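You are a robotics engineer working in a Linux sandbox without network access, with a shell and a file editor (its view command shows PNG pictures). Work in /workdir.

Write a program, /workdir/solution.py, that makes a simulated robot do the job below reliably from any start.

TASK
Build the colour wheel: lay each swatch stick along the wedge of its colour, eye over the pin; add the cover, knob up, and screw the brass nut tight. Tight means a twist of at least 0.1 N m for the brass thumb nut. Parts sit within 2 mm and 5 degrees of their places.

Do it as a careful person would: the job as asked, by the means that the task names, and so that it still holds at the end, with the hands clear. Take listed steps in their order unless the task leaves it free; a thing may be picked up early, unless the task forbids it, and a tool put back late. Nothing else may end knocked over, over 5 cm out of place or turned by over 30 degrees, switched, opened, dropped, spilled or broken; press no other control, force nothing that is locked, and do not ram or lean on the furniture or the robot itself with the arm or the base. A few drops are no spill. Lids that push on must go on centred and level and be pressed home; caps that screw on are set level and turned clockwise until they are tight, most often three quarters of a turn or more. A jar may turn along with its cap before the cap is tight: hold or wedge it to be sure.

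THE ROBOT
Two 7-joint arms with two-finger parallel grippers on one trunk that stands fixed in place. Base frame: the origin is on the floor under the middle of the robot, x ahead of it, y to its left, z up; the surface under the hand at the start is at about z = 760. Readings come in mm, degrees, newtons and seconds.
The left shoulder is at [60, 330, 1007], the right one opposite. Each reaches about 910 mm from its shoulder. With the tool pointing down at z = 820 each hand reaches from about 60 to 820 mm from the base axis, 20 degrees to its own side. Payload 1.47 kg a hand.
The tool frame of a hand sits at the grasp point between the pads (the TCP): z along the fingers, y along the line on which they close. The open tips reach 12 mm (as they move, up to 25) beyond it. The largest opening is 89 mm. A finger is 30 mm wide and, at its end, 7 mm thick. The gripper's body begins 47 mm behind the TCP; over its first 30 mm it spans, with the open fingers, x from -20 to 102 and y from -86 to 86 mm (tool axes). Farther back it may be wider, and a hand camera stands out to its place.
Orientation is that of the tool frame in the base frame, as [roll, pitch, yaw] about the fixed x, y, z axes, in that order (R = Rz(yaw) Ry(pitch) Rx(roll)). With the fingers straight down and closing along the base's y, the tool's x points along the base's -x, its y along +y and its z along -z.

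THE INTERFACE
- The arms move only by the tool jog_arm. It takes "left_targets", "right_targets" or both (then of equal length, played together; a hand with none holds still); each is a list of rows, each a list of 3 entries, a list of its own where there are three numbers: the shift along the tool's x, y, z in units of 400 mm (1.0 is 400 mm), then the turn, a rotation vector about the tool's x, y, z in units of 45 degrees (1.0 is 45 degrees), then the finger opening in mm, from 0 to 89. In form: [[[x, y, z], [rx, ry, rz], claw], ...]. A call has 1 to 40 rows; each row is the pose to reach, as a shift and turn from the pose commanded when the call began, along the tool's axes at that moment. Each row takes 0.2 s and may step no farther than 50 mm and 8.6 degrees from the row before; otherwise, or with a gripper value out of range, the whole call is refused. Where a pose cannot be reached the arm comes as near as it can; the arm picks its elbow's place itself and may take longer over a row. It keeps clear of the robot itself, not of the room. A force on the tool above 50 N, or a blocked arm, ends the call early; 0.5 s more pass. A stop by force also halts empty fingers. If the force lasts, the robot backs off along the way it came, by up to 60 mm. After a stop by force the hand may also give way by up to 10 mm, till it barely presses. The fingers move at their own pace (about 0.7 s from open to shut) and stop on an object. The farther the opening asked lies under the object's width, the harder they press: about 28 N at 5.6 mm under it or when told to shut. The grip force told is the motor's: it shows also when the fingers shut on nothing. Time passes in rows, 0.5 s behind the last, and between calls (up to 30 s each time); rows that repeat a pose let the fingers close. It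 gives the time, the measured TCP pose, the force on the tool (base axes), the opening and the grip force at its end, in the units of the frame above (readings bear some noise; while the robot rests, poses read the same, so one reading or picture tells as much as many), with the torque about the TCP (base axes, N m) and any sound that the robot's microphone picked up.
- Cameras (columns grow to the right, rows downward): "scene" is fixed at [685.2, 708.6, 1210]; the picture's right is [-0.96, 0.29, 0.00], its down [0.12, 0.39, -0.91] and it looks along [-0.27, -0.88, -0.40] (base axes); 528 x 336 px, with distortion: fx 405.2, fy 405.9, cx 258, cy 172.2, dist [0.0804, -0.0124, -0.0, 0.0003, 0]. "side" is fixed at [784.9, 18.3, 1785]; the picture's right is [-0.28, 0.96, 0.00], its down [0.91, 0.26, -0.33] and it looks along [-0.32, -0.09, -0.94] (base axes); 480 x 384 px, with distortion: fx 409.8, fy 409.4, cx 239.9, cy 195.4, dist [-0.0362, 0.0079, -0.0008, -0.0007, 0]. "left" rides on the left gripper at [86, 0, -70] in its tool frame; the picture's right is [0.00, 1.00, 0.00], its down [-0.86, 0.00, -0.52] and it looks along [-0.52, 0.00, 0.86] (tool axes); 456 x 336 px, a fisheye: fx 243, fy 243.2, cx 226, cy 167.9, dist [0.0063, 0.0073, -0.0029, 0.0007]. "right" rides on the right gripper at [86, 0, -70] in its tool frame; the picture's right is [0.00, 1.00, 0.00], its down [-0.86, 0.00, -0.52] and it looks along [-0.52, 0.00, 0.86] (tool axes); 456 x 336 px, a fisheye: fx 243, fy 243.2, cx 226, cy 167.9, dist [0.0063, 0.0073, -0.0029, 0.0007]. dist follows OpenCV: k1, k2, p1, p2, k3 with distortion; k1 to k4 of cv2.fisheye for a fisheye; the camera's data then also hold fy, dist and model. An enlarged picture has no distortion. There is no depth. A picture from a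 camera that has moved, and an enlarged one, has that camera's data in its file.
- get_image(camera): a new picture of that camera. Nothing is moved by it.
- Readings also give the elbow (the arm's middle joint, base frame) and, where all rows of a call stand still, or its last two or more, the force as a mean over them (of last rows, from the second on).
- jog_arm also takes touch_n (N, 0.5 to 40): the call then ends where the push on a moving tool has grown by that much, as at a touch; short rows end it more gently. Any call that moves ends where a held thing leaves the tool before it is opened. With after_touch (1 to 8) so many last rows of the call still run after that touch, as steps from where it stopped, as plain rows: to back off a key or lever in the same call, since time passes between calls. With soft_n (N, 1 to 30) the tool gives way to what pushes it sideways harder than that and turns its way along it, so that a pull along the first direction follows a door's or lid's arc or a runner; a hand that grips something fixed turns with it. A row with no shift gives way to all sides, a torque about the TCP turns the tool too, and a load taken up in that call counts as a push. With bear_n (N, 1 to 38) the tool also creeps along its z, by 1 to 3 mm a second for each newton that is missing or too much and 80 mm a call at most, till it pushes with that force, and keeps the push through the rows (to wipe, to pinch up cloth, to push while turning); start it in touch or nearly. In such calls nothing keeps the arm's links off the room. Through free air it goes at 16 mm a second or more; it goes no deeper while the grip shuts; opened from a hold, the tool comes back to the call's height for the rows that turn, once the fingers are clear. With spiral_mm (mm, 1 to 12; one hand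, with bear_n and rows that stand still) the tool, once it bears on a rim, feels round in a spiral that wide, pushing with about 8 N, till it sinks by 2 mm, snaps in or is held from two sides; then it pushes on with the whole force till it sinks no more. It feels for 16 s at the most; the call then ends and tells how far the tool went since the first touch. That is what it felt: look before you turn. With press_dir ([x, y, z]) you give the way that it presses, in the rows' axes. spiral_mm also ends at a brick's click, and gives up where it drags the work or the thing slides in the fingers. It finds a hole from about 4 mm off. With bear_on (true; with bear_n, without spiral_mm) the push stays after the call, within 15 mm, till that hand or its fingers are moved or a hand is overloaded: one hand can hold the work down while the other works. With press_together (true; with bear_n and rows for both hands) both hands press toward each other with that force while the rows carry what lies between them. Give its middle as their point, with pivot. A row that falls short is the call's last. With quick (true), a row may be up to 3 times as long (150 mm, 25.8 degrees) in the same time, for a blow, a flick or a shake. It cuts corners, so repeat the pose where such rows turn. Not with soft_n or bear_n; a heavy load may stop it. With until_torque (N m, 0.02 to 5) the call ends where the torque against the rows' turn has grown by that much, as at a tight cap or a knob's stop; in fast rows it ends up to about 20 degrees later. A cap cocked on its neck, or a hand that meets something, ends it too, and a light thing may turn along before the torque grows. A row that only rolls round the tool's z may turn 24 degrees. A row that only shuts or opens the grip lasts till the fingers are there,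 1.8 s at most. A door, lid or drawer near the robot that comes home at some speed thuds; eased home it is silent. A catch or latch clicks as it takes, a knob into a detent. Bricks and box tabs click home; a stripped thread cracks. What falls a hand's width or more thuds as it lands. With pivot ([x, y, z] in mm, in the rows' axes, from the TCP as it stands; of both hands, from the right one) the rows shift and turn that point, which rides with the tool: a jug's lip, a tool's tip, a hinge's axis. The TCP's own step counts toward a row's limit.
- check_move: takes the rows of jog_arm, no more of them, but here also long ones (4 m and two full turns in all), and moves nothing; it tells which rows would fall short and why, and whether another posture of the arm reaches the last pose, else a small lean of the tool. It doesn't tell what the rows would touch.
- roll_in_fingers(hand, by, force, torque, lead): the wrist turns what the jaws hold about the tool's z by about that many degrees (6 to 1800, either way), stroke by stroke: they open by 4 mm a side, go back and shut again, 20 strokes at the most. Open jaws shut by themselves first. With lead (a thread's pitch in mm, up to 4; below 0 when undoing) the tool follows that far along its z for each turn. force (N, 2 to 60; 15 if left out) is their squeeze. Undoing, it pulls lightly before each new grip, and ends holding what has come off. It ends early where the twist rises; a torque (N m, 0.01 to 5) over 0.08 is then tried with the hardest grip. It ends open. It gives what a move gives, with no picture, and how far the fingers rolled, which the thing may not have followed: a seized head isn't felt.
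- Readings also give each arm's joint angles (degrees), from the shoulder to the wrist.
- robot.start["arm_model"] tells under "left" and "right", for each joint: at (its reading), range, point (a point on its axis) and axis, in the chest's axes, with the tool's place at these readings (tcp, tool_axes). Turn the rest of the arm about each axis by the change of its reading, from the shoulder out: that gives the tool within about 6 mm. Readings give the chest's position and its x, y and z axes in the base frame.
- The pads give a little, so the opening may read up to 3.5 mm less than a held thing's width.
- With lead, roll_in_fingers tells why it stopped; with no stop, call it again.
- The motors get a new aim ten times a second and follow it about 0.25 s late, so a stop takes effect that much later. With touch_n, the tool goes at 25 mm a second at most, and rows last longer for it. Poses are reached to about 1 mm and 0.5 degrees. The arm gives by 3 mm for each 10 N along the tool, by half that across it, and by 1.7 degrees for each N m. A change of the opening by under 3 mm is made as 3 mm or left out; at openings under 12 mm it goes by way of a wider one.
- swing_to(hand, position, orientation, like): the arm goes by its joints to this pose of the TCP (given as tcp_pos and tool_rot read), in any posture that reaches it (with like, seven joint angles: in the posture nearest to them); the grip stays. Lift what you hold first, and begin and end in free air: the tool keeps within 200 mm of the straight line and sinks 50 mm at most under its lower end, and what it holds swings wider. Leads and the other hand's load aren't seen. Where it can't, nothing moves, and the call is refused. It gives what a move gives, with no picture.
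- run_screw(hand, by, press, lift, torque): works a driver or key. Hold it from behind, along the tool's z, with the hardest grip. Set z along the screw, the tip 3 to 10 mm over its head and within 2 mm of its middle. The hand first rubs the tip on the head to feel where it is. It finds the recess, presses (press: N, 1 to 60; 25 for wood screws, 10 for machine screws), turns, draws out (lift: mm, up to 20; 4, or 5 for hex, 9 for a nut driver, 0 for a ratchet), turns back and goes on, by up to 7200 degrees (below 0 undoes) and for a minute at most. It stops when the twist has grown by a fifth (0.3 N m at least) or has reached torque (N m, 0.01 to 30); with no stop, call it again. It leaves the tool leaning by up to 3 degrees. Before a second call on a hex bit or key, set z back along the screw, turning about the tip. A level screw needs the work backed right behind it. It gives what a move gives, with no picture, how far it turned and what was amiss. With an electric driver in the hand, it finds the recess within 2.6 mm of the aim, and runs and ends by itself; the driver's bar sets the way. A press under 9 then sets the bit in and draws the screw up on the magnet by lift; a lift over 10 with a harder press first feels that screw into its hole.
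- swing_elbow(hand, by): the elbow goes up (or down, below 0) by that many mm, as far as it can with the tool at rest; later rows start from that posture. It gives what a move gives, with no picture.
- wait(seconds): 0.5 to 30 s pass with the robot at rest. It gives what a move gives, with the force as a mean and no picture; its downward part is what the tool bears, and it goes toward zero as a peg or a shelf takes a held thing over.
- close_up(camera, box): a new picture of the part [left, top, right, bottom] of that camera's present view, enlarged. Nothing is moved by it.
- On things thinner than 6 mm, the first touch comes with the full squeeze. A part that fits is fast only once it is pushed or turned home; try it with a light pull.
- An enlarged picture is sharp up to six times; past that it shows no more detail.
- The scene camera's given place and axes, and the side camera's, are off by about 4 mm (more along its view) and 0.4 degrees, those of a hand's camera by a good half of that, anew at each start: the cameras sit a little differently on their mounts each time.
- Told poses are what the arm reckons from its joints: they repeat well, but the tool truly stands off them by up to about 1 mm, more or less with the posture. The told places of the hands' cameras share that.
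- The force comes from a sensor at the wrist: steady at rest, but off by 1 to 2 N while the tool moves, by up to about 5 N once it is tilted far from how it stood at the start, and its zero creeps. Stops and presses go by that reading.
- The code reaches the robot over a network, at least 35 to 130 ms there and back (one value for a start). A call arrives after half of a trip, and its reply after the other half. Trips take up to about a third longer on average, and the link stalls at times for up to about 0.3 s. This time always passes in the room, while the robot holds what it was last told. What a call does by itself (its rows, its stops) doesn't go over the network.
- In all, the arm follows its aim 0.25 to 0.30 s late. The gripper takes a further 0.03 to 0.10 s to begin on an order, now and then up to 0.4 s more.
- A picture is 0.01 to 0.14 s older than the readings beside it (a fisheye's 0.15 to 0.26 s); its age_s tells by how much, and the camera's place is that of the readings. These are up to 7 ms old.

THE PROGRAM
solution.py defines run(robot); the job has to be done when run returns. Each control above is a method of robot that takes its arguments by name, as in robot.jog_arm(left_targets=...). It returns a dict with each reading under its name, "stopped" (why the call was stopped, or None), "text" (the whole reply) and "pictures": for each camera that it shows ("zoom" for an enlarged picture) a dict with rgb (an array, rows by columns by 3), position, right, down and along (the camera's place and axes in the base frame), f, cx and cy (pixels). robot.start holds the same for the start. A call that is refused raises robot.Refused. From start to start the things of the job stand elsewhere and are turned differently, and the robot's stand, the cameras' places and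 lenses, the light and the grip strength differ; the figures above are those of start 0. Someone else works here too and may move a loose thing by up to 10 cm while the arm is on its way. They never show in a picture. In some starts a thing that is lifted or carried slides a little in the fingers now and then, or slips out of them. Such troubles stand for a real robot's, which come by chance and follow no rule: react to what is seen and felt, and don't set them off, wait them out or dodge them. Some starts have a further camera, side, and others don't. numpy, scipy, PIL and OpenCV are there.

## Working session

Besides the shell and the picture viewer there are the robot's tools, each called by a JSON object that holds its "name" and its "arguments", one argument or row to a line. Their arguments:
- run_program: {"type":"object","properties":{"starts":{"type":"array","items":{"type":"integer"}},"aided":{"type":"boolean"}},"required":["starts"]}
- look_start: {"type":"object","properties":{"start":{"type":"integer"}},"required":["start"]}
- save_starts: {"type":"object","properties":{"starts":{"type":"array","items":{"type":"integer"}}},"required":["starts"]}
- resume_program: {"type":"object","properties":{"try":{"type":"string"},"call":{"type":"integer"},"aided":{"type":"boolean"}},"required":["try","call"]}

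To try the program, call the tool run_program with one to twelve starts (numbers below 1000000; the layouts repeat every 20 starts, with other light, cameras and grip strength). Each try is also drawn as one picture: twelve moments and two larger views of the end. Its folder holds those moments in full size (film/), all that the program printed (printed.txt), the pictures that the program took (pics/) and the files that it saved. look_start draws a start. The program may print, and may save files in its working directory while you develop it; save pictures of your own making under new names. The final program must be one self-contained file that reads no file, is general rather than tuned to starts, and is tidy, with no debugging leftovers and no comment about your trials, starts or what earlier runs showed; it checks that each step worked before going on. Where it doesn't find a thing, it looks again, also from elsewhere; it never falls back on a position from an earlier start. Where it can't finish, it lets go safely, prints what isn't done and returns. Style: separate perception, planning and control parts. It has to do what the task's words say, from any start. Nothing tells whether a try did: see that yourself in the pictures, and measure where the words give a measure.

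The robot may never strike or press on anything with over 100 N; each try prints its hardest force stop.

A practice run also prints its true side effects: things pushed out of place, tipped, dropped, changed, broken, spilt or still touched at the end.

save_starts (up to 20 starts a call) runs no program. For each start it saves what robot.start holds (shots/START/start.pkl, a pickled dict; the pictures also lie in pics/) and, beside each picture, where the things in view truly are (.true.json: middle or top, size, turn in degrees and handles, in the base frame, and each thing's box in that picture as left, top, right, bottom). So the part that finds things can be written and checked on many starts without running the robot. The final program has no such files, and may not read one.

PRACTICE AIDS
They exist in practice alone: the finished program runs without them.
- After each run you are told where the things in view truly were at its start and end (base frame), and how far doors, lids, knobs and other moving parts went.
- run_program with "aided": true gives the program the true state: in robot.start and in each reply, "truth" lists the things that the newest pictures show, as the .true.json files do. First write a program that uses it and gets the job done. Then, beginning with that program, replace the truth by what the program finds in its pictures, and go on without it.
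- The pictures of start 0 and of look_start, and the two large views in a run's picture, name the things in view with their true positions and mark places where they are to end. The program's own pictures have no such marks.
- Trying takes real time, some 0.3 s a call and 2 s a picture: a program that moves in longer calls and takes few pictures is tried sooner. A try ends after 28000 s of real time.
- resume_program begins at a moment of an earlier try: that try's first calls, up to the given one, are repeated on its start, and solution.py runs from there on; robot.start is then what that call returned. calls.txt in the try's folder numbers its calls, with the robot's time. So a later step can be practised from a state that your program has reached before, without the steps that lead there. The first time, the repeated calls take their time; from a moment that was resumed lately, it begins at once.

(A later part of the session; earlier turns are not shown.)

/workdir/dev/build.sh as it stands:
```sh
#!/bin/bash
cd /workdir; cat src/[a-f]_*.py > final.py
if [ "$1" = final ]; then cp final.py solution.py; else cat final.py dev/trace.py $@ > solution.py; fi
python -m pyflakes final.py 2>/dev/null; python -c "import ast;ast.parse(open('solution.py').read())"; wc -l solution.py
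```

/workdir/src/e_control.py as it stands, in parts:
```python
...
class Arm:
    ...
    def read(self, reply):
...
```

```bash
cd /workdir && cat src/f_job.py; cat dev/trace.py; cat dev/lib.py
```

```text
# ======================================================================================
# The job
# ======================================================================================

@dataclass
class LooseStick:
    pose: np.ndarray
    shades: list = field(default_factory=list)


class Job:
    """Looks, plans and acts, step by step, and keeps track of how far the work has come."""
    SURVEYS = ({"left": [(660, 300), (660, 30)], "right": [(660, -200), (660, -480)]},
               {"left": [(560, 400), (560, 100), (740, 100), (740, 400)],
                "right": [(740, -450), (720, -150), (560, -150), (560, -450)]})
    MAX_SETBACKS = 14

    def __init__(self, robot):
        self.robot = robot
        self.arms = {side: Arm(robot, side) for side in SIDES}
        self.arm = self.arms["right"]
        self.views, self.sticks, self.wheel, self.first_heading = [], [], None, None
        self.laid, self.cover_on, self.nut_on, self.tight = set(), False, False, False
        self.way_back = None
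        self.wheel_moves = 0

    def run(self):
        self.prepare()
        for setbacks in range(self.MAX_SETBACKS):
            try:
                self.survey(thorough=False)
                self.lay_sticks()
                self.add_cover()
                self.add_nut()
                self.screw_nut()
                return
            except (Setback, self.robot.Refused) as setback:
                print(f"Setback: {setback}")
                self.let_go()

    def undone(self):
        steps = [(f"the {colour} stick is not laid", colour in self.laid) for colour in COLOURS]
        steps += [("the cover is not on", self.cover_on), ("the nut is not tight", self.tight)]
        return [text for text, done in steps if not done]

    # ---- Hands -----------------------------------------------------------------------

    def prepare(self):
        for side, arm in self.arms.items():
            arm.unwind(parking_pose(side))
        for side in SIDES:
            arm = self.use(side)
            for x in (760, 700, 620):
                arm.travel(viewing_pose(side, (x + 60, SHOULDERS[side][1], TABLE_Z), 300, lean=35))
                if arm.calibrate():
                    break

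    def use(self, side):
        """Takes up one arm and puts the other out of its way."""
        if self.arm.side != side:
            self.park(self.arm)
            self.arm = self.arms[side]
        return self.arm

    def park(self, arm):
        if gap(arm.pose, parking_pose(arm.side))[0] > 10:
            arm.travel(parking_pose(arm.side), height=900)

    def let_go(self):
        """Puts what the hand holds back where it was taken, opens the fingers and lifts the hand."""
        arm, way_back, self.way_back = self.arm, self.way_back, None
        if way_back is not None and arm.width > 10:
            above = shift(z=15) @ way_back
            if not arm.move(*route(arm.side, arm.pose, above, CARRY_Z), pace=25):
                arm.lower(way_back, force=6)
        if arm.opening < arm.width:
            arm.set_fingers(min(arm.width + 13, 89))
        arm.move(raised_to(arm.pose, 870))

    def stand_clear(self):
        self.let_go()
        self.park(self.arm)

    # ---- Looking ---------------------------------------------------------------------

    def survey(self, thorough):
        """Looks over the table for the wheel and the loose sticks, and at what is in place."""
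        self.views = []
        for side in sorted(SIDES, key=lambda side: side != self.arm.side):
            arm = self.use(side)
            for place in self.SURVEYS[thorough][side]:
                arm.travel(survey_pose(*place), opening=89)
                self.views.append(arm.look_wide())
        wheels = [fit for fit in map(find_wheel, self.views) if fit]
        if not wheels:
            if thorough:
                raise Setback("the wheel is not in sight")
            return self.survey(thorough=True)
        self.wheel = max(wheels, key=lambda fit: fit.support * fit.count).pose
        if self.first_heading is None:
            self.first_heading = heading(self.wheel[:3, 0])
        elif not self.cover_on:
            self.inspect_sticks()
        if len(self.laid) < len(COLOURS):
            self.list_sticks()
            if len(self.sticks) + len(self.laid) < len(COLOURS) and not thorough:
                self.survey(thorough=True)

    def list_sticks(self):
        seats = [seat_of(self.wheel, colour) for colour in self.laid]
        sightings = [(fit, view) for view in self.views for fit in find_sticks(view)]
        self.sticks = []
        for fit, view in sorted(sightings, key=lambda sighting: -sighting[0].support):
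            shade = head_colour(view, fit.pose)
            if shade is None or any(same_stick(fit.pose, seat) for seat in seats):
                continue
            known = next((stick for stick in self.sticks if same_stick(fit.pose, stick.pose)), None)
            if known:
                known.shades.append(shade)
            else:
                self.sticks.append(LooseStick(fit.pose, [shade]))

    def named_sticks(self):
        """The loose sticks by colour, each with how sure its name is."""
        missing = [colour for colour in COLOURS if colour not in self.laid]
        if not self.sticks:
            return {}
        named = name_sticks([stick.shades for stick in self.sticks], missing)
        return {colour: (self.sticks[index], margin) for colour, (index, margin) in named.items()}

    def see_wheel(self, view):
        """Updates the wheel's pose from a close view."""
        fit = fit_wheel(view, self.wheel) or find_wheel(view)
        if not fit or gap(fit.pose, self.wheel)[0] > 25:
            raise Setback("the wheel is not where it was")
        self.wheel = fit.pose
        return fit.pose

    def inspect_sticks(self):
        """Looks at the whole wheel from above and notes which sticks lie in their places."""
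        arm = self.use(nearest_side(self.wheel[:3, 3]))
        self.laid = set()
        for aside in (0, 45):
            arm.travel(viewing_pose(arm.side, self.wheel[:3, 3], 230, lean=28, aside=aside), opening=89)
            view = arm.look(self.wheel[:3, 3], 92)
            wheel = self.see_wheel(view)
            self.laid |= {colour for colour in COLOURS if is_seated(view, wheel, colour)}
            if len(self.laid) == len(COLOURS):
                break

    def find_round(self, kind):
        """Finds the cover or the nut and measures how it lies."""
        for thorough in (None, False, True):
            if thorough is not None:
                self.survey(thorough)
            places = sorted((place for view in self.views for place in round_candidates(view, kind)),
                            key=lambda place: -place[0])
            tried = []
            for _, middle in places:
                if len(tried) < 4 and all(np.linalg.norm(middle - other) > 15 for other in tried):
                    tried.append(middle)
                    fit = self.measure_round(kind, middle)
                    if fit:
                        return fit.pose
        raise Setback(f"the {kind.name} is not in sight")

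    def measure_round(self, kind, middle):
        arm = self.use(nearest_side(middle))
        views = []
        for aside in (-45, 45):
            arm.travel(viewing_pose(arm.side, middle, 215, lean=25, aside=aside), opening=89, height=860)
            views.append(arm.look(middle, kind.radius + 22))
            if not fit_round(views[-1:], kind, middle):
                return None
        return fit_round(views, kind, middle)

    # ---- Taking and setting down -----------------------------------------------------

    def take(self, kind, part, grasp):
        """Shuts the fingers on a part, lifts it and checks that it is held."""
        arm, tool = self.arm, part @ grasp
        arm.go(shift(z=14) @ tool, opening=kind.opening, rest=0)
        if arm.lower(tool, force=4) > 3:
            raise Setback(f"the fingers met something beside the {kind.name}")
        self.way_back = arm.pose
        arm.set_fingers(0)
        self.check_grip(kind)
        arm.go(raised_to(arm.pose, CARRY_Z), pace=15, rest=0)
        self.check_grip(kind)
        return inverse(self.way_back) @ part

    def check_grip(self, kind):
        if abs(self.arm.width - kind.width) > 3:
            raise Setback(f"the {kind.name} is not in the fingers")

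    def line_up(self, kind, held, seat_on, clearance):
        """Steers the held part over its seat; gives the tool pose that seats it and its pose in the hand."""
        arm = self.arm
        for _ in range(5):
            self.check_grip(kind)
            part = arm.pose @ held
            view = arm.look(apply(part, (14, 0, 0)), 44) if kind is STICK else arm.look(part[:3, 3], 62)
            wheel = self.see_wheel(view)
            fit = fit_held(view, kind, held)
            if not fit:
                raise Setback(f"the {kind.name} cannot be made out in the fingers")
            held = inverse(arm.pose) @ fit.pose
            seated = seat_on(wheel, fit.pose) @ inverse(held)
            hover = shift(z=clearance) @ seated
            if not in_reach(arm.side, seated, roll=125, slack=0) or tilt_of(seated @ turn("x", 180)) > 50:
                raise Setback(f"the {kind.name} has shifted too far in the fingers")
            distance, angle = gap(arm.pose @ held, hover @ held)
            if distance < 1.0 and angle < 1.5:
                return seated, held
            level = shift(z=max(0.0, arm.pose[2, 3] - hover[2, 3])) @ hover
            arm.go(level, hover, pace=15)
        raise Setback(f"the {kind.name} does not settle over its place")

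    def release(self, kind, rise):
        self.arm.set_fingers(kind.opening)
        self.way_back = None
        self.arm.go(shift(z=rise) @ self.arm.pose, pace=15)

    # ---- The wheel -------------------------------------------------------------------

    def move_wheel(self, target):
        """Takes the wheel by its post, eases it off the table and sets it down as asked."""
        self.wheel_moves += 1
        lowest, width = (COVER_HEIGHT + 5.5, 6.0) if self.cover_on else (11.5, 6.0)
        transfer = wheel_transfer(levelled(self.wheel), target, lowest, NUT.width if self.nut_on else width)
        if not transfer or self.wheel_moves > 24:
            raise Setback("the wheel cannot be moved")
        arm, opening = self.use(transfer.side), NUT.opening if self.nut_on else 24
        arm.travel(shift(z=55) @ levelled(self.wheel) @ transfer.grasp, opening=opening)
        wheel = levelled(self.see_wheel(arm.look(self.wheel[:3, 3], 75)))
        tool = wheel @ transfer.grasp
        arm.go(shift(z=26) @ tool, rest=0)
        if arm.lower(tool, force=5) > 3:
            raise Setback("the fingers met something beside the post")
        arm.set_fingers(0)
        if not 3 < arm.width < (29 if self.nut_on else 9):
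            raise Setback("the post is not in the fingers")
        motion = flat_pose((*target[:2, 3], wheel[2, 3]), heading(target[:3, 0])) @ inverse(wheel)
        start, lift = arm.pose, shift(z=0 if self.nut_on else 5)
        arm.go(lift @ start, lift @ start, lift @ motion @ start, lift @ motion @ start, motion @ start, pace=4, swing=6)
        arm.set_fingers(opening)
        arm.go(shift(z=55) @ arm.pose)
        self.wheel = motion @ wheel
        self.see_wheel(arm.look(self.wheel[:3, 3], 75))

    def turn_wheel(self, angle):
        self.move_wheel(levelled(self.wheel) @ turn("z", np.clip(angle, -170, 170)))

    def bring_wheel(self, suits):
        """Slides the wheel to the nearest free place that suits."""
        self.survey(thorough=False)
        vacated = [(self.wheel[:3, 3], WHEEL_RADIUS + 11)]
        vacated += [(apply(seat_of(self.wheel, colour), (u, 0, 0)), 17) for colour in self.laid for u in (52, 66)]
        target = free_wheel_place(levelled(self.wheel), TableMap(self.views).room(vacated), suits)
        if target is None:
            raise Setback("there is no place for the wheel within reach")
        self.move_wheel(target)

    # ---- The sticks ------------------------------------------------------------------

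    def lay_sticks(self):
        if self.cover_on:
            return
        while len(self.laid) < len(COLOURS):
            poses = {colour: stick.pose for colour, (stick, _) in self.named_sticks().items()}
            if not poses:
                raise Setback("a stick is not in sight")
            choice = next_stick(self.wheel, poses, self.arm.side)
            if choice:
                self.lay_stick(*choice)
            elif not wheel_suits(self.wheel, poses.values()):
                self.bring_wheel(lambda wheel: wheel_suits(wheel, poses.values(), margin=12))
            else:
                angle = best_wheel_turn(levelled(self.wheel), poses)
                if angle is None:
                    raise Setback("a stick lies out of reach")
                self.turn_wheel(angle)
        if not screwing_sides(self.wheel):
            self.bring_wheel(lambda wheel: screwing_sides(wheel, 20))
        while abs(wrap(self.first_heading - heading(self.wheel[:3, 0]))) > 10:
            self.turn_wheel(wrap(self.first_heading - heading(self.wheel[:3, 0])))
        self.inspect_sticks()
        if len(self.laid) < len(COLOURS):
            raise Setback("a stick has come out of its place")

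    def lay_stick(self, colour, transfer):
        arm, stick = self.use(transfer.side), self.named_sticks()[colour][0]
        expected = stick.pose
        arm.travel(shift(z=45) @ stick.pose @ transfer.grasp, opening=STICK.opening, height=CARRY_Z)
        self.see_stick(stick)
        if not self.confirm_colour(colour, stick):
            return
        if lies_on_flat(stick.pose) != lies_on_flat(expected) or gap(stick.pose, expected)[0] > 10:
            return
        held = self.take(STICK, stick.pose, transfer.grasp)
        self.sticks.remove(stick)
        arm.travel(raised_to(transfer.target @ inverse(held), CARRY_Z), height=CARRY_Z, pace=30)
        for _ in range(3):
            seated, held = self.line_up(STICK, held, lambda wheel, part: seat_of(wheel, colour), clearance=10.5)
            arm.lower(shift(z=10) @ seated, shift(z=-0.5) @ seated, force=4)
            view = arm.look(apply(arm.pose @ held, (14, 0, 0)), 44)
            if is_seated(view, self.see_wheel(view), colour):
                break
            arm.go(shift(z=16) @ seated, pace=10)
        else:
            raise Setback(f"the {colour} stick does not go over its pin")
        self.release(STICK, rise=45)
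        view = arm.look(apply(seat_of(self.wheel, colour), (22, 0, 0)), 58)
        if not is_seated(view, self.see_wheel(view), colour):
            raise Setback(f"the {colour} stick did not stay in its place")
        self.laid.add(colour)

    def see_stick(self, stick):
        """Updates a loose stick's pose and colour from where the hand is."""
        view = self.arm.look(apply(stick.pose, STICK.middle), 56)
        fit = fit_stick(view, stick.pose)
        if not fit or fit.support < 0.7:
            near = [fit for fit in find_sticks(view) if gap(fit.pose, stick.pose)[0] < 20]
            fit = max(near, key=lambda fit: fit.support, default=fit)
        if not fit:
            raise Setback("a stick is not where it was")
        stick.pose = fit.pose
        shade = head_colour(view, fit.pose)
        if shade is not None:
            stick.shades.append(shade)

    def confirm_colour(self, colour, stick):
        """Whether the stick has this colour; in doubt, it is looked at from other angles."""
        arm, start = self.arm, self.arm.pose
        for aside in (60, -60):
            if self.named_sticks().get(colour, (None, 0))[1] > 45 or len(stick.shades) > 5:
                break
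            arm.go(viewing_pose(arm.side, apply(stick.pose, (58, 0, 0)), 200, aside=aside))
            self.see_stick(stick)
        if gap(arm.pose, start)[0] > 5:
            arm.go(start)
            self.see_stick(stick)
        return self.named_sticks().get(colour, (None, 0))[0] is stick

    # ---- The cover and the nut -------------------------------------------------------

    def fetch_round(self, kind, height):
        """Takes the cover or the nut and brings it over the post; gives its pose in the hand."""
        part = self.find_round(kind)
        room_at = TableMap(self.views).room([(part[:3, 3], kind.radius + 4)])
        transfers = round_transfers(kind, part, levelled(self.wheel) @ shift(z=height), room_at)
        if not transfers:
            raise Setback(f"no hand can bring the {kind.name} to the wheel")
        transfer = transfers[0]
        arm = self.use(transfer.side)
        arm.travel(shift(z=45) @ part @ transfer.grasp, opening=kind.opening)
        view = arm.look(apply(part, kind.middle), kind.radius + 12)
        fit = fit_part(kind.edges, [view], part, (4, 4, 1, 1, 1, 0.01))
        if fit.support < 0.5:
            raise Setback(f"the {kind.name} is not where it was")
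        held = self.take(kind, fit.pose, transfer.grasp)
        arm.travel(raised_to(shift(z=POST_HEIGHT + 5 - height) @ transfer.target @ inverse(held), CARRY_Z - 5),
                   height=CARRY_Z, pace=30)
        return held

    def height_on_post(self, view, kind, heights):
        """How far above the plate the cover or the nut sits level on the post; None if it does not."""
        wheel = self.see_wheel(view)
        guesses = [wheel @ shift(z=height) for height in heights]
        fit = best_fit(kind.edges, [view], guesses, (1, 1, 3, 3, 3, 0.01), reaches=(2, 1, 0.6, 0.6))
        place = inverse(wheel) @ fit.pose
        level = fit.support > 0.45 and np.hypot(*place[:2, 3]) < 2 and tilt_of(place) < 8
        return place[2, 3] if level else None

    def add_cover(self):
        if self.cover_on:
            return
        held, arm = self.fetch_round(COVER, STICK_THICKNESS), self.arm
        for _ in range(3):
            seated, held = self.line_up(
                COVER, held, lambda wheel, part: upright_on(wheel @ shift(z=STICK_THICKNESS), part), clearance=32)
            if arm.lower(shift(z=31) @ seated, shift(z=-1) @ seated, force=7) < 18:
                break
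            arm.go(shift(z=33) @ seated, pace=10)
        else:
            raise Setback("the cover does not go over the post")
        self.release(COVER, rise=50)
        height = self.height_on_post(arm.look(self.wheel[:3, 3], 70), COVER, (4, 7, 10))
        if height is None or height > STICK_THICKNESS + 2:
            raise Setback("the cover does not lie on the sticks")
        self.cover_on = True

    def add_nut(self):
        if self.nut_on:
            return
        held, arm = self.fetch_round(NUT, 28), self.arm
        for _ in range(3):
            seated, held = self.line_up(
                NUT, held, lambda wheel, part: upright_on(wheel @ shift(z=27), part), clearance=9)
            if arm.lower(shift(z=8) @ seated, seated, force=4) < 4:
                break
            arm.go(shift(z=10) @ seated, pace=10)
        else:
            raise Setback("the nut does not go on the post")
        self.release(NUT, rise=45)
        if self.height_on_post(arm.look(self.wheel[:3, 3], 70), NUT, (26, 29, 32)) is None:
            raise Setback("the nut does not sit on the post")
        self.nut_on = True

    def screw_nut(self):
        if not screwing_sides(self.wheel, 4):
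            self.bring_wheel(lambda wheel: screwing_sides(wheel, 20))
        arm = self.use(max(SIDES, key=lambda side: slack_of(side, tool_pose(apply(self.wheel, (0, 0, 50)), 0))))
        for _ in range(8):
            yaw = outward(arm.side, self.wheel[:3, 3]) - heading(self.wheel[:3, 0])
            arm.travel(levelled(self.wheel) @ round_grasp(62, yaw, 0, NUT.width), opening=NUT.opening, height=835)
            height = self.height_on_post(arm.look(self.wheel[:3, 3], 70), NUT, (23, 26, 29))
            if height is None:
                self.nut_on = False
                raise Setback("the nut is not on the post")
            if self.tight:
                return
            tool = levelled(self.wheel) @ round_grasp(height + 3, yaw, 0, NUT.width)
            arm.go(shift(z=14) @ tool, rest=0)
            if arm.lower(tool, force=5) > 3:
                raise Setback("the fingers met something beside the nut")
            reply = arm.read(self.robot.roll_in_fingers(hand=arm.side, by=1080, force=15, torque=0.2, lead=1))
            self.tight = "twist at the wrist rose" in reply["text"]
            arm.set_fingers(NUT.opening)
        raise Setback("the nut does not come tight")


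def run(robot):
    job = Job(robot)
    job.run()
    job.stand_clear()
    for text in job.undone():
        print(f"Not done: {text}.")


# ---- development tracing (not part of the final program) ----
import pickle, time, traceback
_LOG = []
_T = {}
def _P(*a): print(*[np.round(x, 2) if isinstance(x, (np.ndarray, float, np.floating)) else x for x in a], file=_F, flush=True)
_F = open('trace.txt', 'w')
class _Robot:
    def __init__(s, r): s.r = r; s.start = r.start; s.Refused = r.Refused; s.n = 0
    def __getattr__(s, name):
        def call(**k):
            s.n += 1
            rep = getattr(s.r, name)(**k)
            if rep.get('truth'): _T.update({t['name']: t for t in rep['truth']})
            if name not in ('close_up', 'get_image'):
                ex = [l for l in rep['text'].split('\n') if l and not l.startswith(('left_', 'right_', 'chest', 'clock', 'left joints', 'right joints'))]
                if ex or rep.get('stopped'): _P('   #%d' % s.n, name, ' | '.join(ex)[:300])
            return rep
        return call
def _wrap(owner, name, show):
    f = owner[name] if isinstance(owner, dict) else getattr(owner, name)
    def g(*a, **k):
        r = f(*a, **k); show(r, *a, **k); return r
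    if isinstance(owner, dict): owner[name] = g
    else: setattr(owner, name, g)
def _enter(name, show=lambda *a, **k: ''):
    f = getattr(Job, name)
    def g(self, *a, **k):
        _P('#%d' % self.robot.n, name, show(*a, **k))
        try: return f(self, *a, **k)
        except Setback as e: _P('   SETBACK in', name, e); raise
    setattr(Job, name, g)
def _keep(v, arm, *a):
    v.index = len(_LOG)
    _LOG.append(dict(call=arm.robot.n, side=arm.side, pic=dict(rgb=v.image.astype(np.uint8), f=v.focal, cx=v.centre[0], cy=v.centre[1]), tool=v.tool, mount=arm.mount, width=v.opening, truth=dict(_T), fits=[]))
def _fit(tag):
    def show(r, v, *a):
        v = v[0] if isinstance(v, list) else v
        kind = next((x.name for x in a if isinstance(x, Kind)), tag)
        if r: _LOG[v.index]['fits'].append((kind, r.pose))
        if r and tag == 'held':
            d = untwist(inverse(v.tool @ a[1]) @ r.pose); _P('     v%d held' % v.index, 'sup', r.support, r.count, 'd', d)
        elif r and (v.is_close(r.pose[:3, 3]) or tag == 'wheel'): _P('     v%d' % v.index, kind, 'sup', r.support, r.count, r.pose[:3, 3], 'yaw', heading(r.pose[:3, 0]), 'tilt', tilt_of(r.pose))
        elif not r and tag != 'stick': _P('     v%d' % v.index, kind, 'NONE')
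    return show
_wrap(Arm, 'look', _keep); _wrap(Arm, 'look_wide', _keep)
_G = globals()
_wrap(_G, 'fit_wheel', _fit('wheel')); _wrap(_G, 'fit_stick', _fit('stick')); _wrap(_G, 'fit_held', _fit('held')); _wrap(_G, 'fit_round', _fit('round'))
_wrap(_G, 'is_seated', lambda r, v, w, c: _P('     v%d seated' % v.index, c, r) if not r or v.scale(w[:3, 3]) > 2.9 else None)
_wrap(_G, 'calibrate_mount', lambda r, *a: _P('   mount', r[0][:3, 3], r[1]))
_wrap(Arm, 'lower', lambda r, arm, *a, **k: _P('     lower left', r, 'F', arm.force))
_wrap(Arm, 'set_fingers', lambda r, arm, o: _P('     grip', arm.width, 'F', arm.force) if o == 0 else None)
_wrap(Job, 'height_on_post', lambda r, job, v, kind, h: _P('     v%d height' % v.index, kind.name, r))
_wrap(Job, 'list_sticks', lambda r, job: _P('   sticks', len(job.sticks), {c: (*np.round(s.pose[:2, 3]).astype(int).tolist(), int(m)) for c, (s, m) in job.named_sticks().items()}))
_enter('survey', lambda thorough: thorough); _enter('lay_stick', lambda c, t: f'{c} {t.side} cost {t.cost:.0f}')
_enter('move_wheel', lambda t: f'{t[:2, 3].round()} {heading(t[:3, 0]):.0f}')
_enter('take', lambda k, p, g: f'{k.name} lean {tilt_of(g @ turn("x", 180)):.0f} tip {apply(g, (0, 0, 25)).round(1)}')
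for _n in ('add_cover', 'add_nut', 'screw_nut', 'let_go', 'inspect_sticks', 'bring_wheel'): _enter(_n)
_run = run
def run(robot):
    t0 = time.time()
    try: _run(_Robot(robot))
    except Exception: traceback.print_exc(); traceback.print_exc(file=_F)
    finally:
        _P('END real', time.time() - t0, 'cpu', time.process_time()); pickle.dump(_LOG, open('log.pkl', 'wb'))
import sys,glob,pickle
sys.path.insert(0,'dev')
exec(''.join(open(f).read() for f in sorted(glob.glob('src/[a-f]_*.py'))))
from sheet import *
np.set_printoptions(precision=2,suppress=True,linewidth=170)
def draw(view,items,k=2,crop=None):
    im=cv2.resize(np.clip(view.image,0,255).astype(np.uint8),None,fx=k,fy=k,interpolation=cv2.INTER_CUBIC)
    for model,pose,*c in items:
        e=model(apply(inverse(pose),view.eye)); w=apply(pose,e.points)
        for p,s in zip(view.project(w),view.shows(w)):
            q=((p+0.5)*k-0.5)*16
            if abs(q).max()<1e6: cv2.circle(im,(int(q[0]),int(q[1])),20,(c[0] if c else (0,255,0)) if s else (255,0,255),-1,cv2.LINE_AA,4)
    if crop is not None:
        c=(view.project(np.array(crop[0],float))*k).astype(int); h=int(crop[1]*view.scale(np.array(crop[0],float))*k)
        im=cv2.getRectSubPix(im,(2*h,2*h),(float(c[0]),float(c[1])))
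    return im
def tr(T,name):
    t=T[name]; return t
def true_wheel(T):
    t=T['colour wheel base']; return flat_pose((t['centre'][0],t['centre'][1],780),t['yaw']+90)
def true_stick(T,c):
    t=T[c+' swatch stick']; return flat_pose(t['centre'],t['yaw'])@shift(-33)
MM=pickle.load(open('tmp/mounts.pkl','rb'))
def V(s,e): return View(e['pic'],e['pose'],MM[s,e['side']],e['width'])
```

```bash
cd /workdir && dev/build.sh
```

```text
1499 solution.py
```

{"name": "run_program", "arguments": {
  "starts": [1],
  "aided": true
}}

```text
start 1: the program ran to its end; ended at 67 s after 24 calls; force stops 0; side effects: swatch yellow is still touched; picture: runs/013_start1/film.png
truly, at the start (base frame, mm): colour wheel base middle [581.0, -168.0, 787.0], turned 170.0 degrees; red swatch stick middle [513.0, -445.0, 778.0], turned 164.0 degrees; orange swatch stick middle [508.0, 96.0, 778.0], turned 175.0 degrees; yellow swatch stick middle [547.0, -330.0, 778.0], turned 164.0 degrees; green swatch stick middle [501.0, 16.0, 778.0], turned 175.0 degrees; teal swatch stick middle [491.0, -522.0, 778.0], turned 164.0 degrees; blue swatch stick middle [516.0, 175.0, 778.0], turned 175.0 degrees; purple swatch stick middle [524.0, -407.0, 778.0], turned 164.0 degrees; pink swatch stick middle [497.0, -24.0, 778.0], turned 175.0 degrees; white swatch stick middle [512.0, 135.0, 778.0], turned 175.0 degrees; grey swatch stick middle [502.0, -483.0, 778.0], turned 164.0 degrees; black swatch stick middle [505.0, 56.0, 778.0], turned 175.0 degrees; brown swatch stick middle [536.0, -368.0, 778.0], turned 164.0 degrees; round hub cover middle [602.0, 100.0, 777.0], turned 9.0 degrees; brass thumb nut middle [643.0, -442.0, 771.0], turned 86.0 degrees; left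 colour wheel parts board middle [536.0, 73.0, 768.0], turned -95.0 degrees
truly, at the end (base frame, mm): colour wheel base middle [581.0, -168.0, 787.0], turned 170.0 degrees; red swatch stick middle [513.0, -445.0, 778.0], turned 164.0 degrees; orange swatch stick middle [508.0, 96.0, 778.0], turned 175.0 degrees; yellow swatch stick middle [547.0, -329.0, 833.0], turned 165.0 degrees; green swatch stick middle [501.0, 16.0, 778.0], turned 175.0 degrees; teal swatch stick middle [491.0, -522.0, 778.0], turned 164.0 degrees; blue swatch stick middle [516.0, 175.0, 778.0], turned 175.0 degrees; purple swatch stick middle [524.0, -407.0, 778.0], turned 164.0 degrees; pink swatch stick middle [497.0, -24.0, 778.0], turned 175.0 degrees; white swatch stick middle [512.0, 135.0, 778.0], turned 175.0 degrees; grey swatch stick middle [502.0, -483.0, 778.0], turned 164.0 degrees; black swatch stick middle [505.0, 56.0, 778.0], turned 175.0 degrees; brown swatch stick middle [536.0, -368.0, 778.0], turned 164.0 degrees; round hub cover middle [602.0, 100.0, 777.0], turned 9.0 degrees; brass thumb nut middle [643.0, -442.0, 771.0], turned 86.0 degrees; right colour wheel parts board middle [547.0, -434.0, 768.0], turned -106.0 degrees
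truly, parts that move: electric nail file switch turns from -12 (shut) to 12 (open) degrees: -12 at the start, -12 to -12 on the way, -12 at the end
Traceback (most recent call last):
  File "solution.py", line 1496, in run
    try: _run(_Robot(robot))
         ~~~~^^^^^^^^^^^^^^^
  File "solution.py", line 1430, in run
    job.run()
    ~~~~~~~^^
  File "solution.py", line 1027, in run
    self.lay_sticks()
    ~~~~~~~~~~~~~~~^^
  File "solution.py", line 1270, in lay_sticks
    self.lay_stick(*choice)
    ~~~~~~~~~~~~~~^^^^^^^^^
  File "solution.py", line 1464, in g
    try: return f(self, *a, **k)
                ~^^^^^^^^^^^^^^^
  File "solution.py", line 1296, in lay_stick
    self.sticks.remove(stick)
    ~~~~~~~~~~~~~~~~~~^^^^^^^
  File "<string>", line 12, in __eq__
ValueError: The truth value of an array with more than one element is ambiguous. Use a.any() or a.all()
```

```bash
cd /workdir && cat runs/013_start1/trace.txt; sed -i 's/^@dataclass\nclass LooseStick/XX/' src/f_job.py; python - <<'E'
import re
p='src/f_job.py'; s=open(p).read()
s=s.replace("@dataclass\nclass LooseStick","@dataclass(eq=False)\nclass LooseStick")
open(p,'w').write(s)
E
dev/build.sh
```

```text
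   mount [ 86.17   0.87 -73.44] 0.99
   mount [ 85.41  -0.94 -68.94] 0.96
#9 survey False
     v1 wheel sup 0.71 286 [ 578.95 -166.93  779.74] yaw -99.38 tilt 0.0
     v2 wheel sup 0.71 286 [ 580.96 -166.5   779.73] yaw -100.03 tilt 0.0
     v3 wheel sup 0.73 99 [ 581.34 -166.18  779.93] yaw -99.59 tilt 0.0
   sticks 13 {'white': (545, 133, 25), 'orange': (541, 94, 93), 'green': (533, 14, 63), 'yellow': (579, -338, 62), 'black': (537, 54, 68), 'red': (545, -453, 60), 'brown': (568, -376, 25), 'purple': (556, -414, 57), 'pink': (529, -26, 72), 'blue': (548, 173, 96), 'grey': (534, -491, 38), 'teal': (523, -530, 60)}
#18 lay_stick yellow right cost 2
     v4 stick sup 0.82 106 [ 579.06 -339.02  778.52] yaw 163.73 tilt 0.39
#20 take stick lean 15 tip [55.6 -0.  -1.7]
     lower left -0.13 F [0.  0.1 0.2]
     grip 14.9 F [-0.1  0.2  0.3]
Traceback (most recent call last):
  File "solution.py", line 1496, in run
    try: _run(_Robot(robot))
         ~~~~^^^^^^^^^^^^^^^
  File "solution.py", line 1430, in run
    job.run()
    ~~~~~~~^^
  File "solution.py", line 1027, in run
    self.lay_sticks()
    ~~~~~~~~~~~~~~~^^
  File "solution.py", line 1270, in lay_sticks
    self.lay_stick(*choice)
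    ~~~~~~~~~~~~~~^^^^^^^^^
  File "solution.py", line 1464, in g
    try: return f(self, *a, **k)
                ~^^^^^^^^^^^^^^^
  File "solution.py", line 1296, in lay_stick
    self.sticks.remove(stick)
    ~~~~~~~~~~~~~~~~~~^^^^^^^
  File "<string>", line 12, in __eq__
ValueError: The truth value of an array with more than one element is ambiguous. Use a.any() or a.all()
END real 43.34 cpu 19.12
1499 solution.py
```

{"name": "run_program", "arguments": {
  "starts": [1],
  "aided": true
}}

```text
start 1: the program ran to its end; ended at 2256 s after 1067 calls; force stops 0; side effects: none; picture: runs/014_start1/film.png
truly, at the start (base frame, mm): colour wheel base middle [581.0, -168.0, 787.0], turned 170.0 degrees; red swatch stick middle [513.0, -445.0, 778.0], turned 164.0 degrees; orange swatch stick middle [508.0, 96.0, 778.0], turned 175.0 degrees; yellow swatch stick middle [547.0, -330.0, 778.0], turned 164.0 degrees; green swatch stick middle [501.0, 16.0, 778.0], turned 175.0 degrees; teal swatch stick middle [491.0, -522.0, 778.0], turned 164.0 degrees; blue swatch stick middle [516.0, 175.0, 778.0], turned 175.0 degrees; purple swatch stick middle [524.0, -407.0, 778.0], turned 164.0 degrees; pink swatch stick middle [497.0, -24.0, 778.0], turned 175.0 degrees; white swatch stick middle [512.0, 135.0, 778.0], turned 175.0 degrees; grey swatch stick middle [502.0, -483.0, 778.0], turned 164.0 degrees; black swatch stick middle [505.0, 56.0, 778.0], turned 175.0 degrees; brown swatch stick middle [536.0, -368.0, 778.0], turned 164.0 degrees; round hub cover middle [602.0, 100.0, 777.0], turned 9.0 degrees; brass thumb nut middle [643.0, -442.0, 771.0], turned 86.0 degrees; left colour wheel parts board middle [536.0, 73.0, 768.0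], turned -95.0 degrees
truly, at the end (base frame, mm): colour wheel base middle [581.0, -168.0, 787.0], turned 161.0 degrees; red swatch stick middle [562.0, -222.0, 782.0], turned -109.0 degrees; orange swatch stick middle [538.0, -205.0, 782.0], turned -139.0 degrees; yellow swatch stick middle [525.0, -179.0, 782.0], turned -169.0 degrees; green swatch stick middle [527.0, -149.0, 782.0], turned 161.0 degrees; teal swatch stick middle [544.0, -125.0, 782.0], turned 131.0 degrees; blue swatch stick middle [570.0, -111.0, 782.0], turned 101.0 degrees; purple swatch stick middle [600.0, -113.0, 782.0], turned 71.0 degrees; pink swatch stick middle [625.0, -130.0, 782.0], turned 41.0 degrees; white swatch stick middle [637.0, -157.0, 782.0], turned 11.0 degrees; grey swatch stick middle [635.0, -186.0, 782.0], turned -19.0 degrees; black swatch stick middle [618.0, -211.0, 782.0], turned -49.0 degrees; brown swatch stick middle [592.0, -224.0, 782.0], turned -79.0 degrees; round hub cover middle [581.0, -168.0, 793.0], turned -11.0 degrees; brass thumb nut middle [657.0, -439.0, 773.0], turned 93.0 degrees; right colour wheel parts board middle [547.0, -434.0, 768.0], turned -106.0 degrees
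truly, parts that move: electric nail file switch turns from -12 (shut) to 12 (open) degrees: -12 at the start, -12 to -12 on the way, -12 at the end
Setback: the right arm was stopped: stopped in row 12 (right hand): the held thing left the tool; the commanded pose is now the measured one
Setback: the stick is not in the fingers
Setback: the right arm was stopped: stopped in row 4 (right hand): the held thing left the tool; the commanded pose is now the measured one
Setback: the nut is not in sight
Setback: the nut is not in sight
Setback: the nut is not in sight
Setback: the nut is not in sight
Setback: the nut is not in sight
Setback: the nut is not in sight
Setback: the nut is not in sight
Setback: the nut is not in sight
Setback: the nut is not in sight
Setback: the nut is not in sight
Setback: the nut is not in sight
Not done: the nut is not tight.
```

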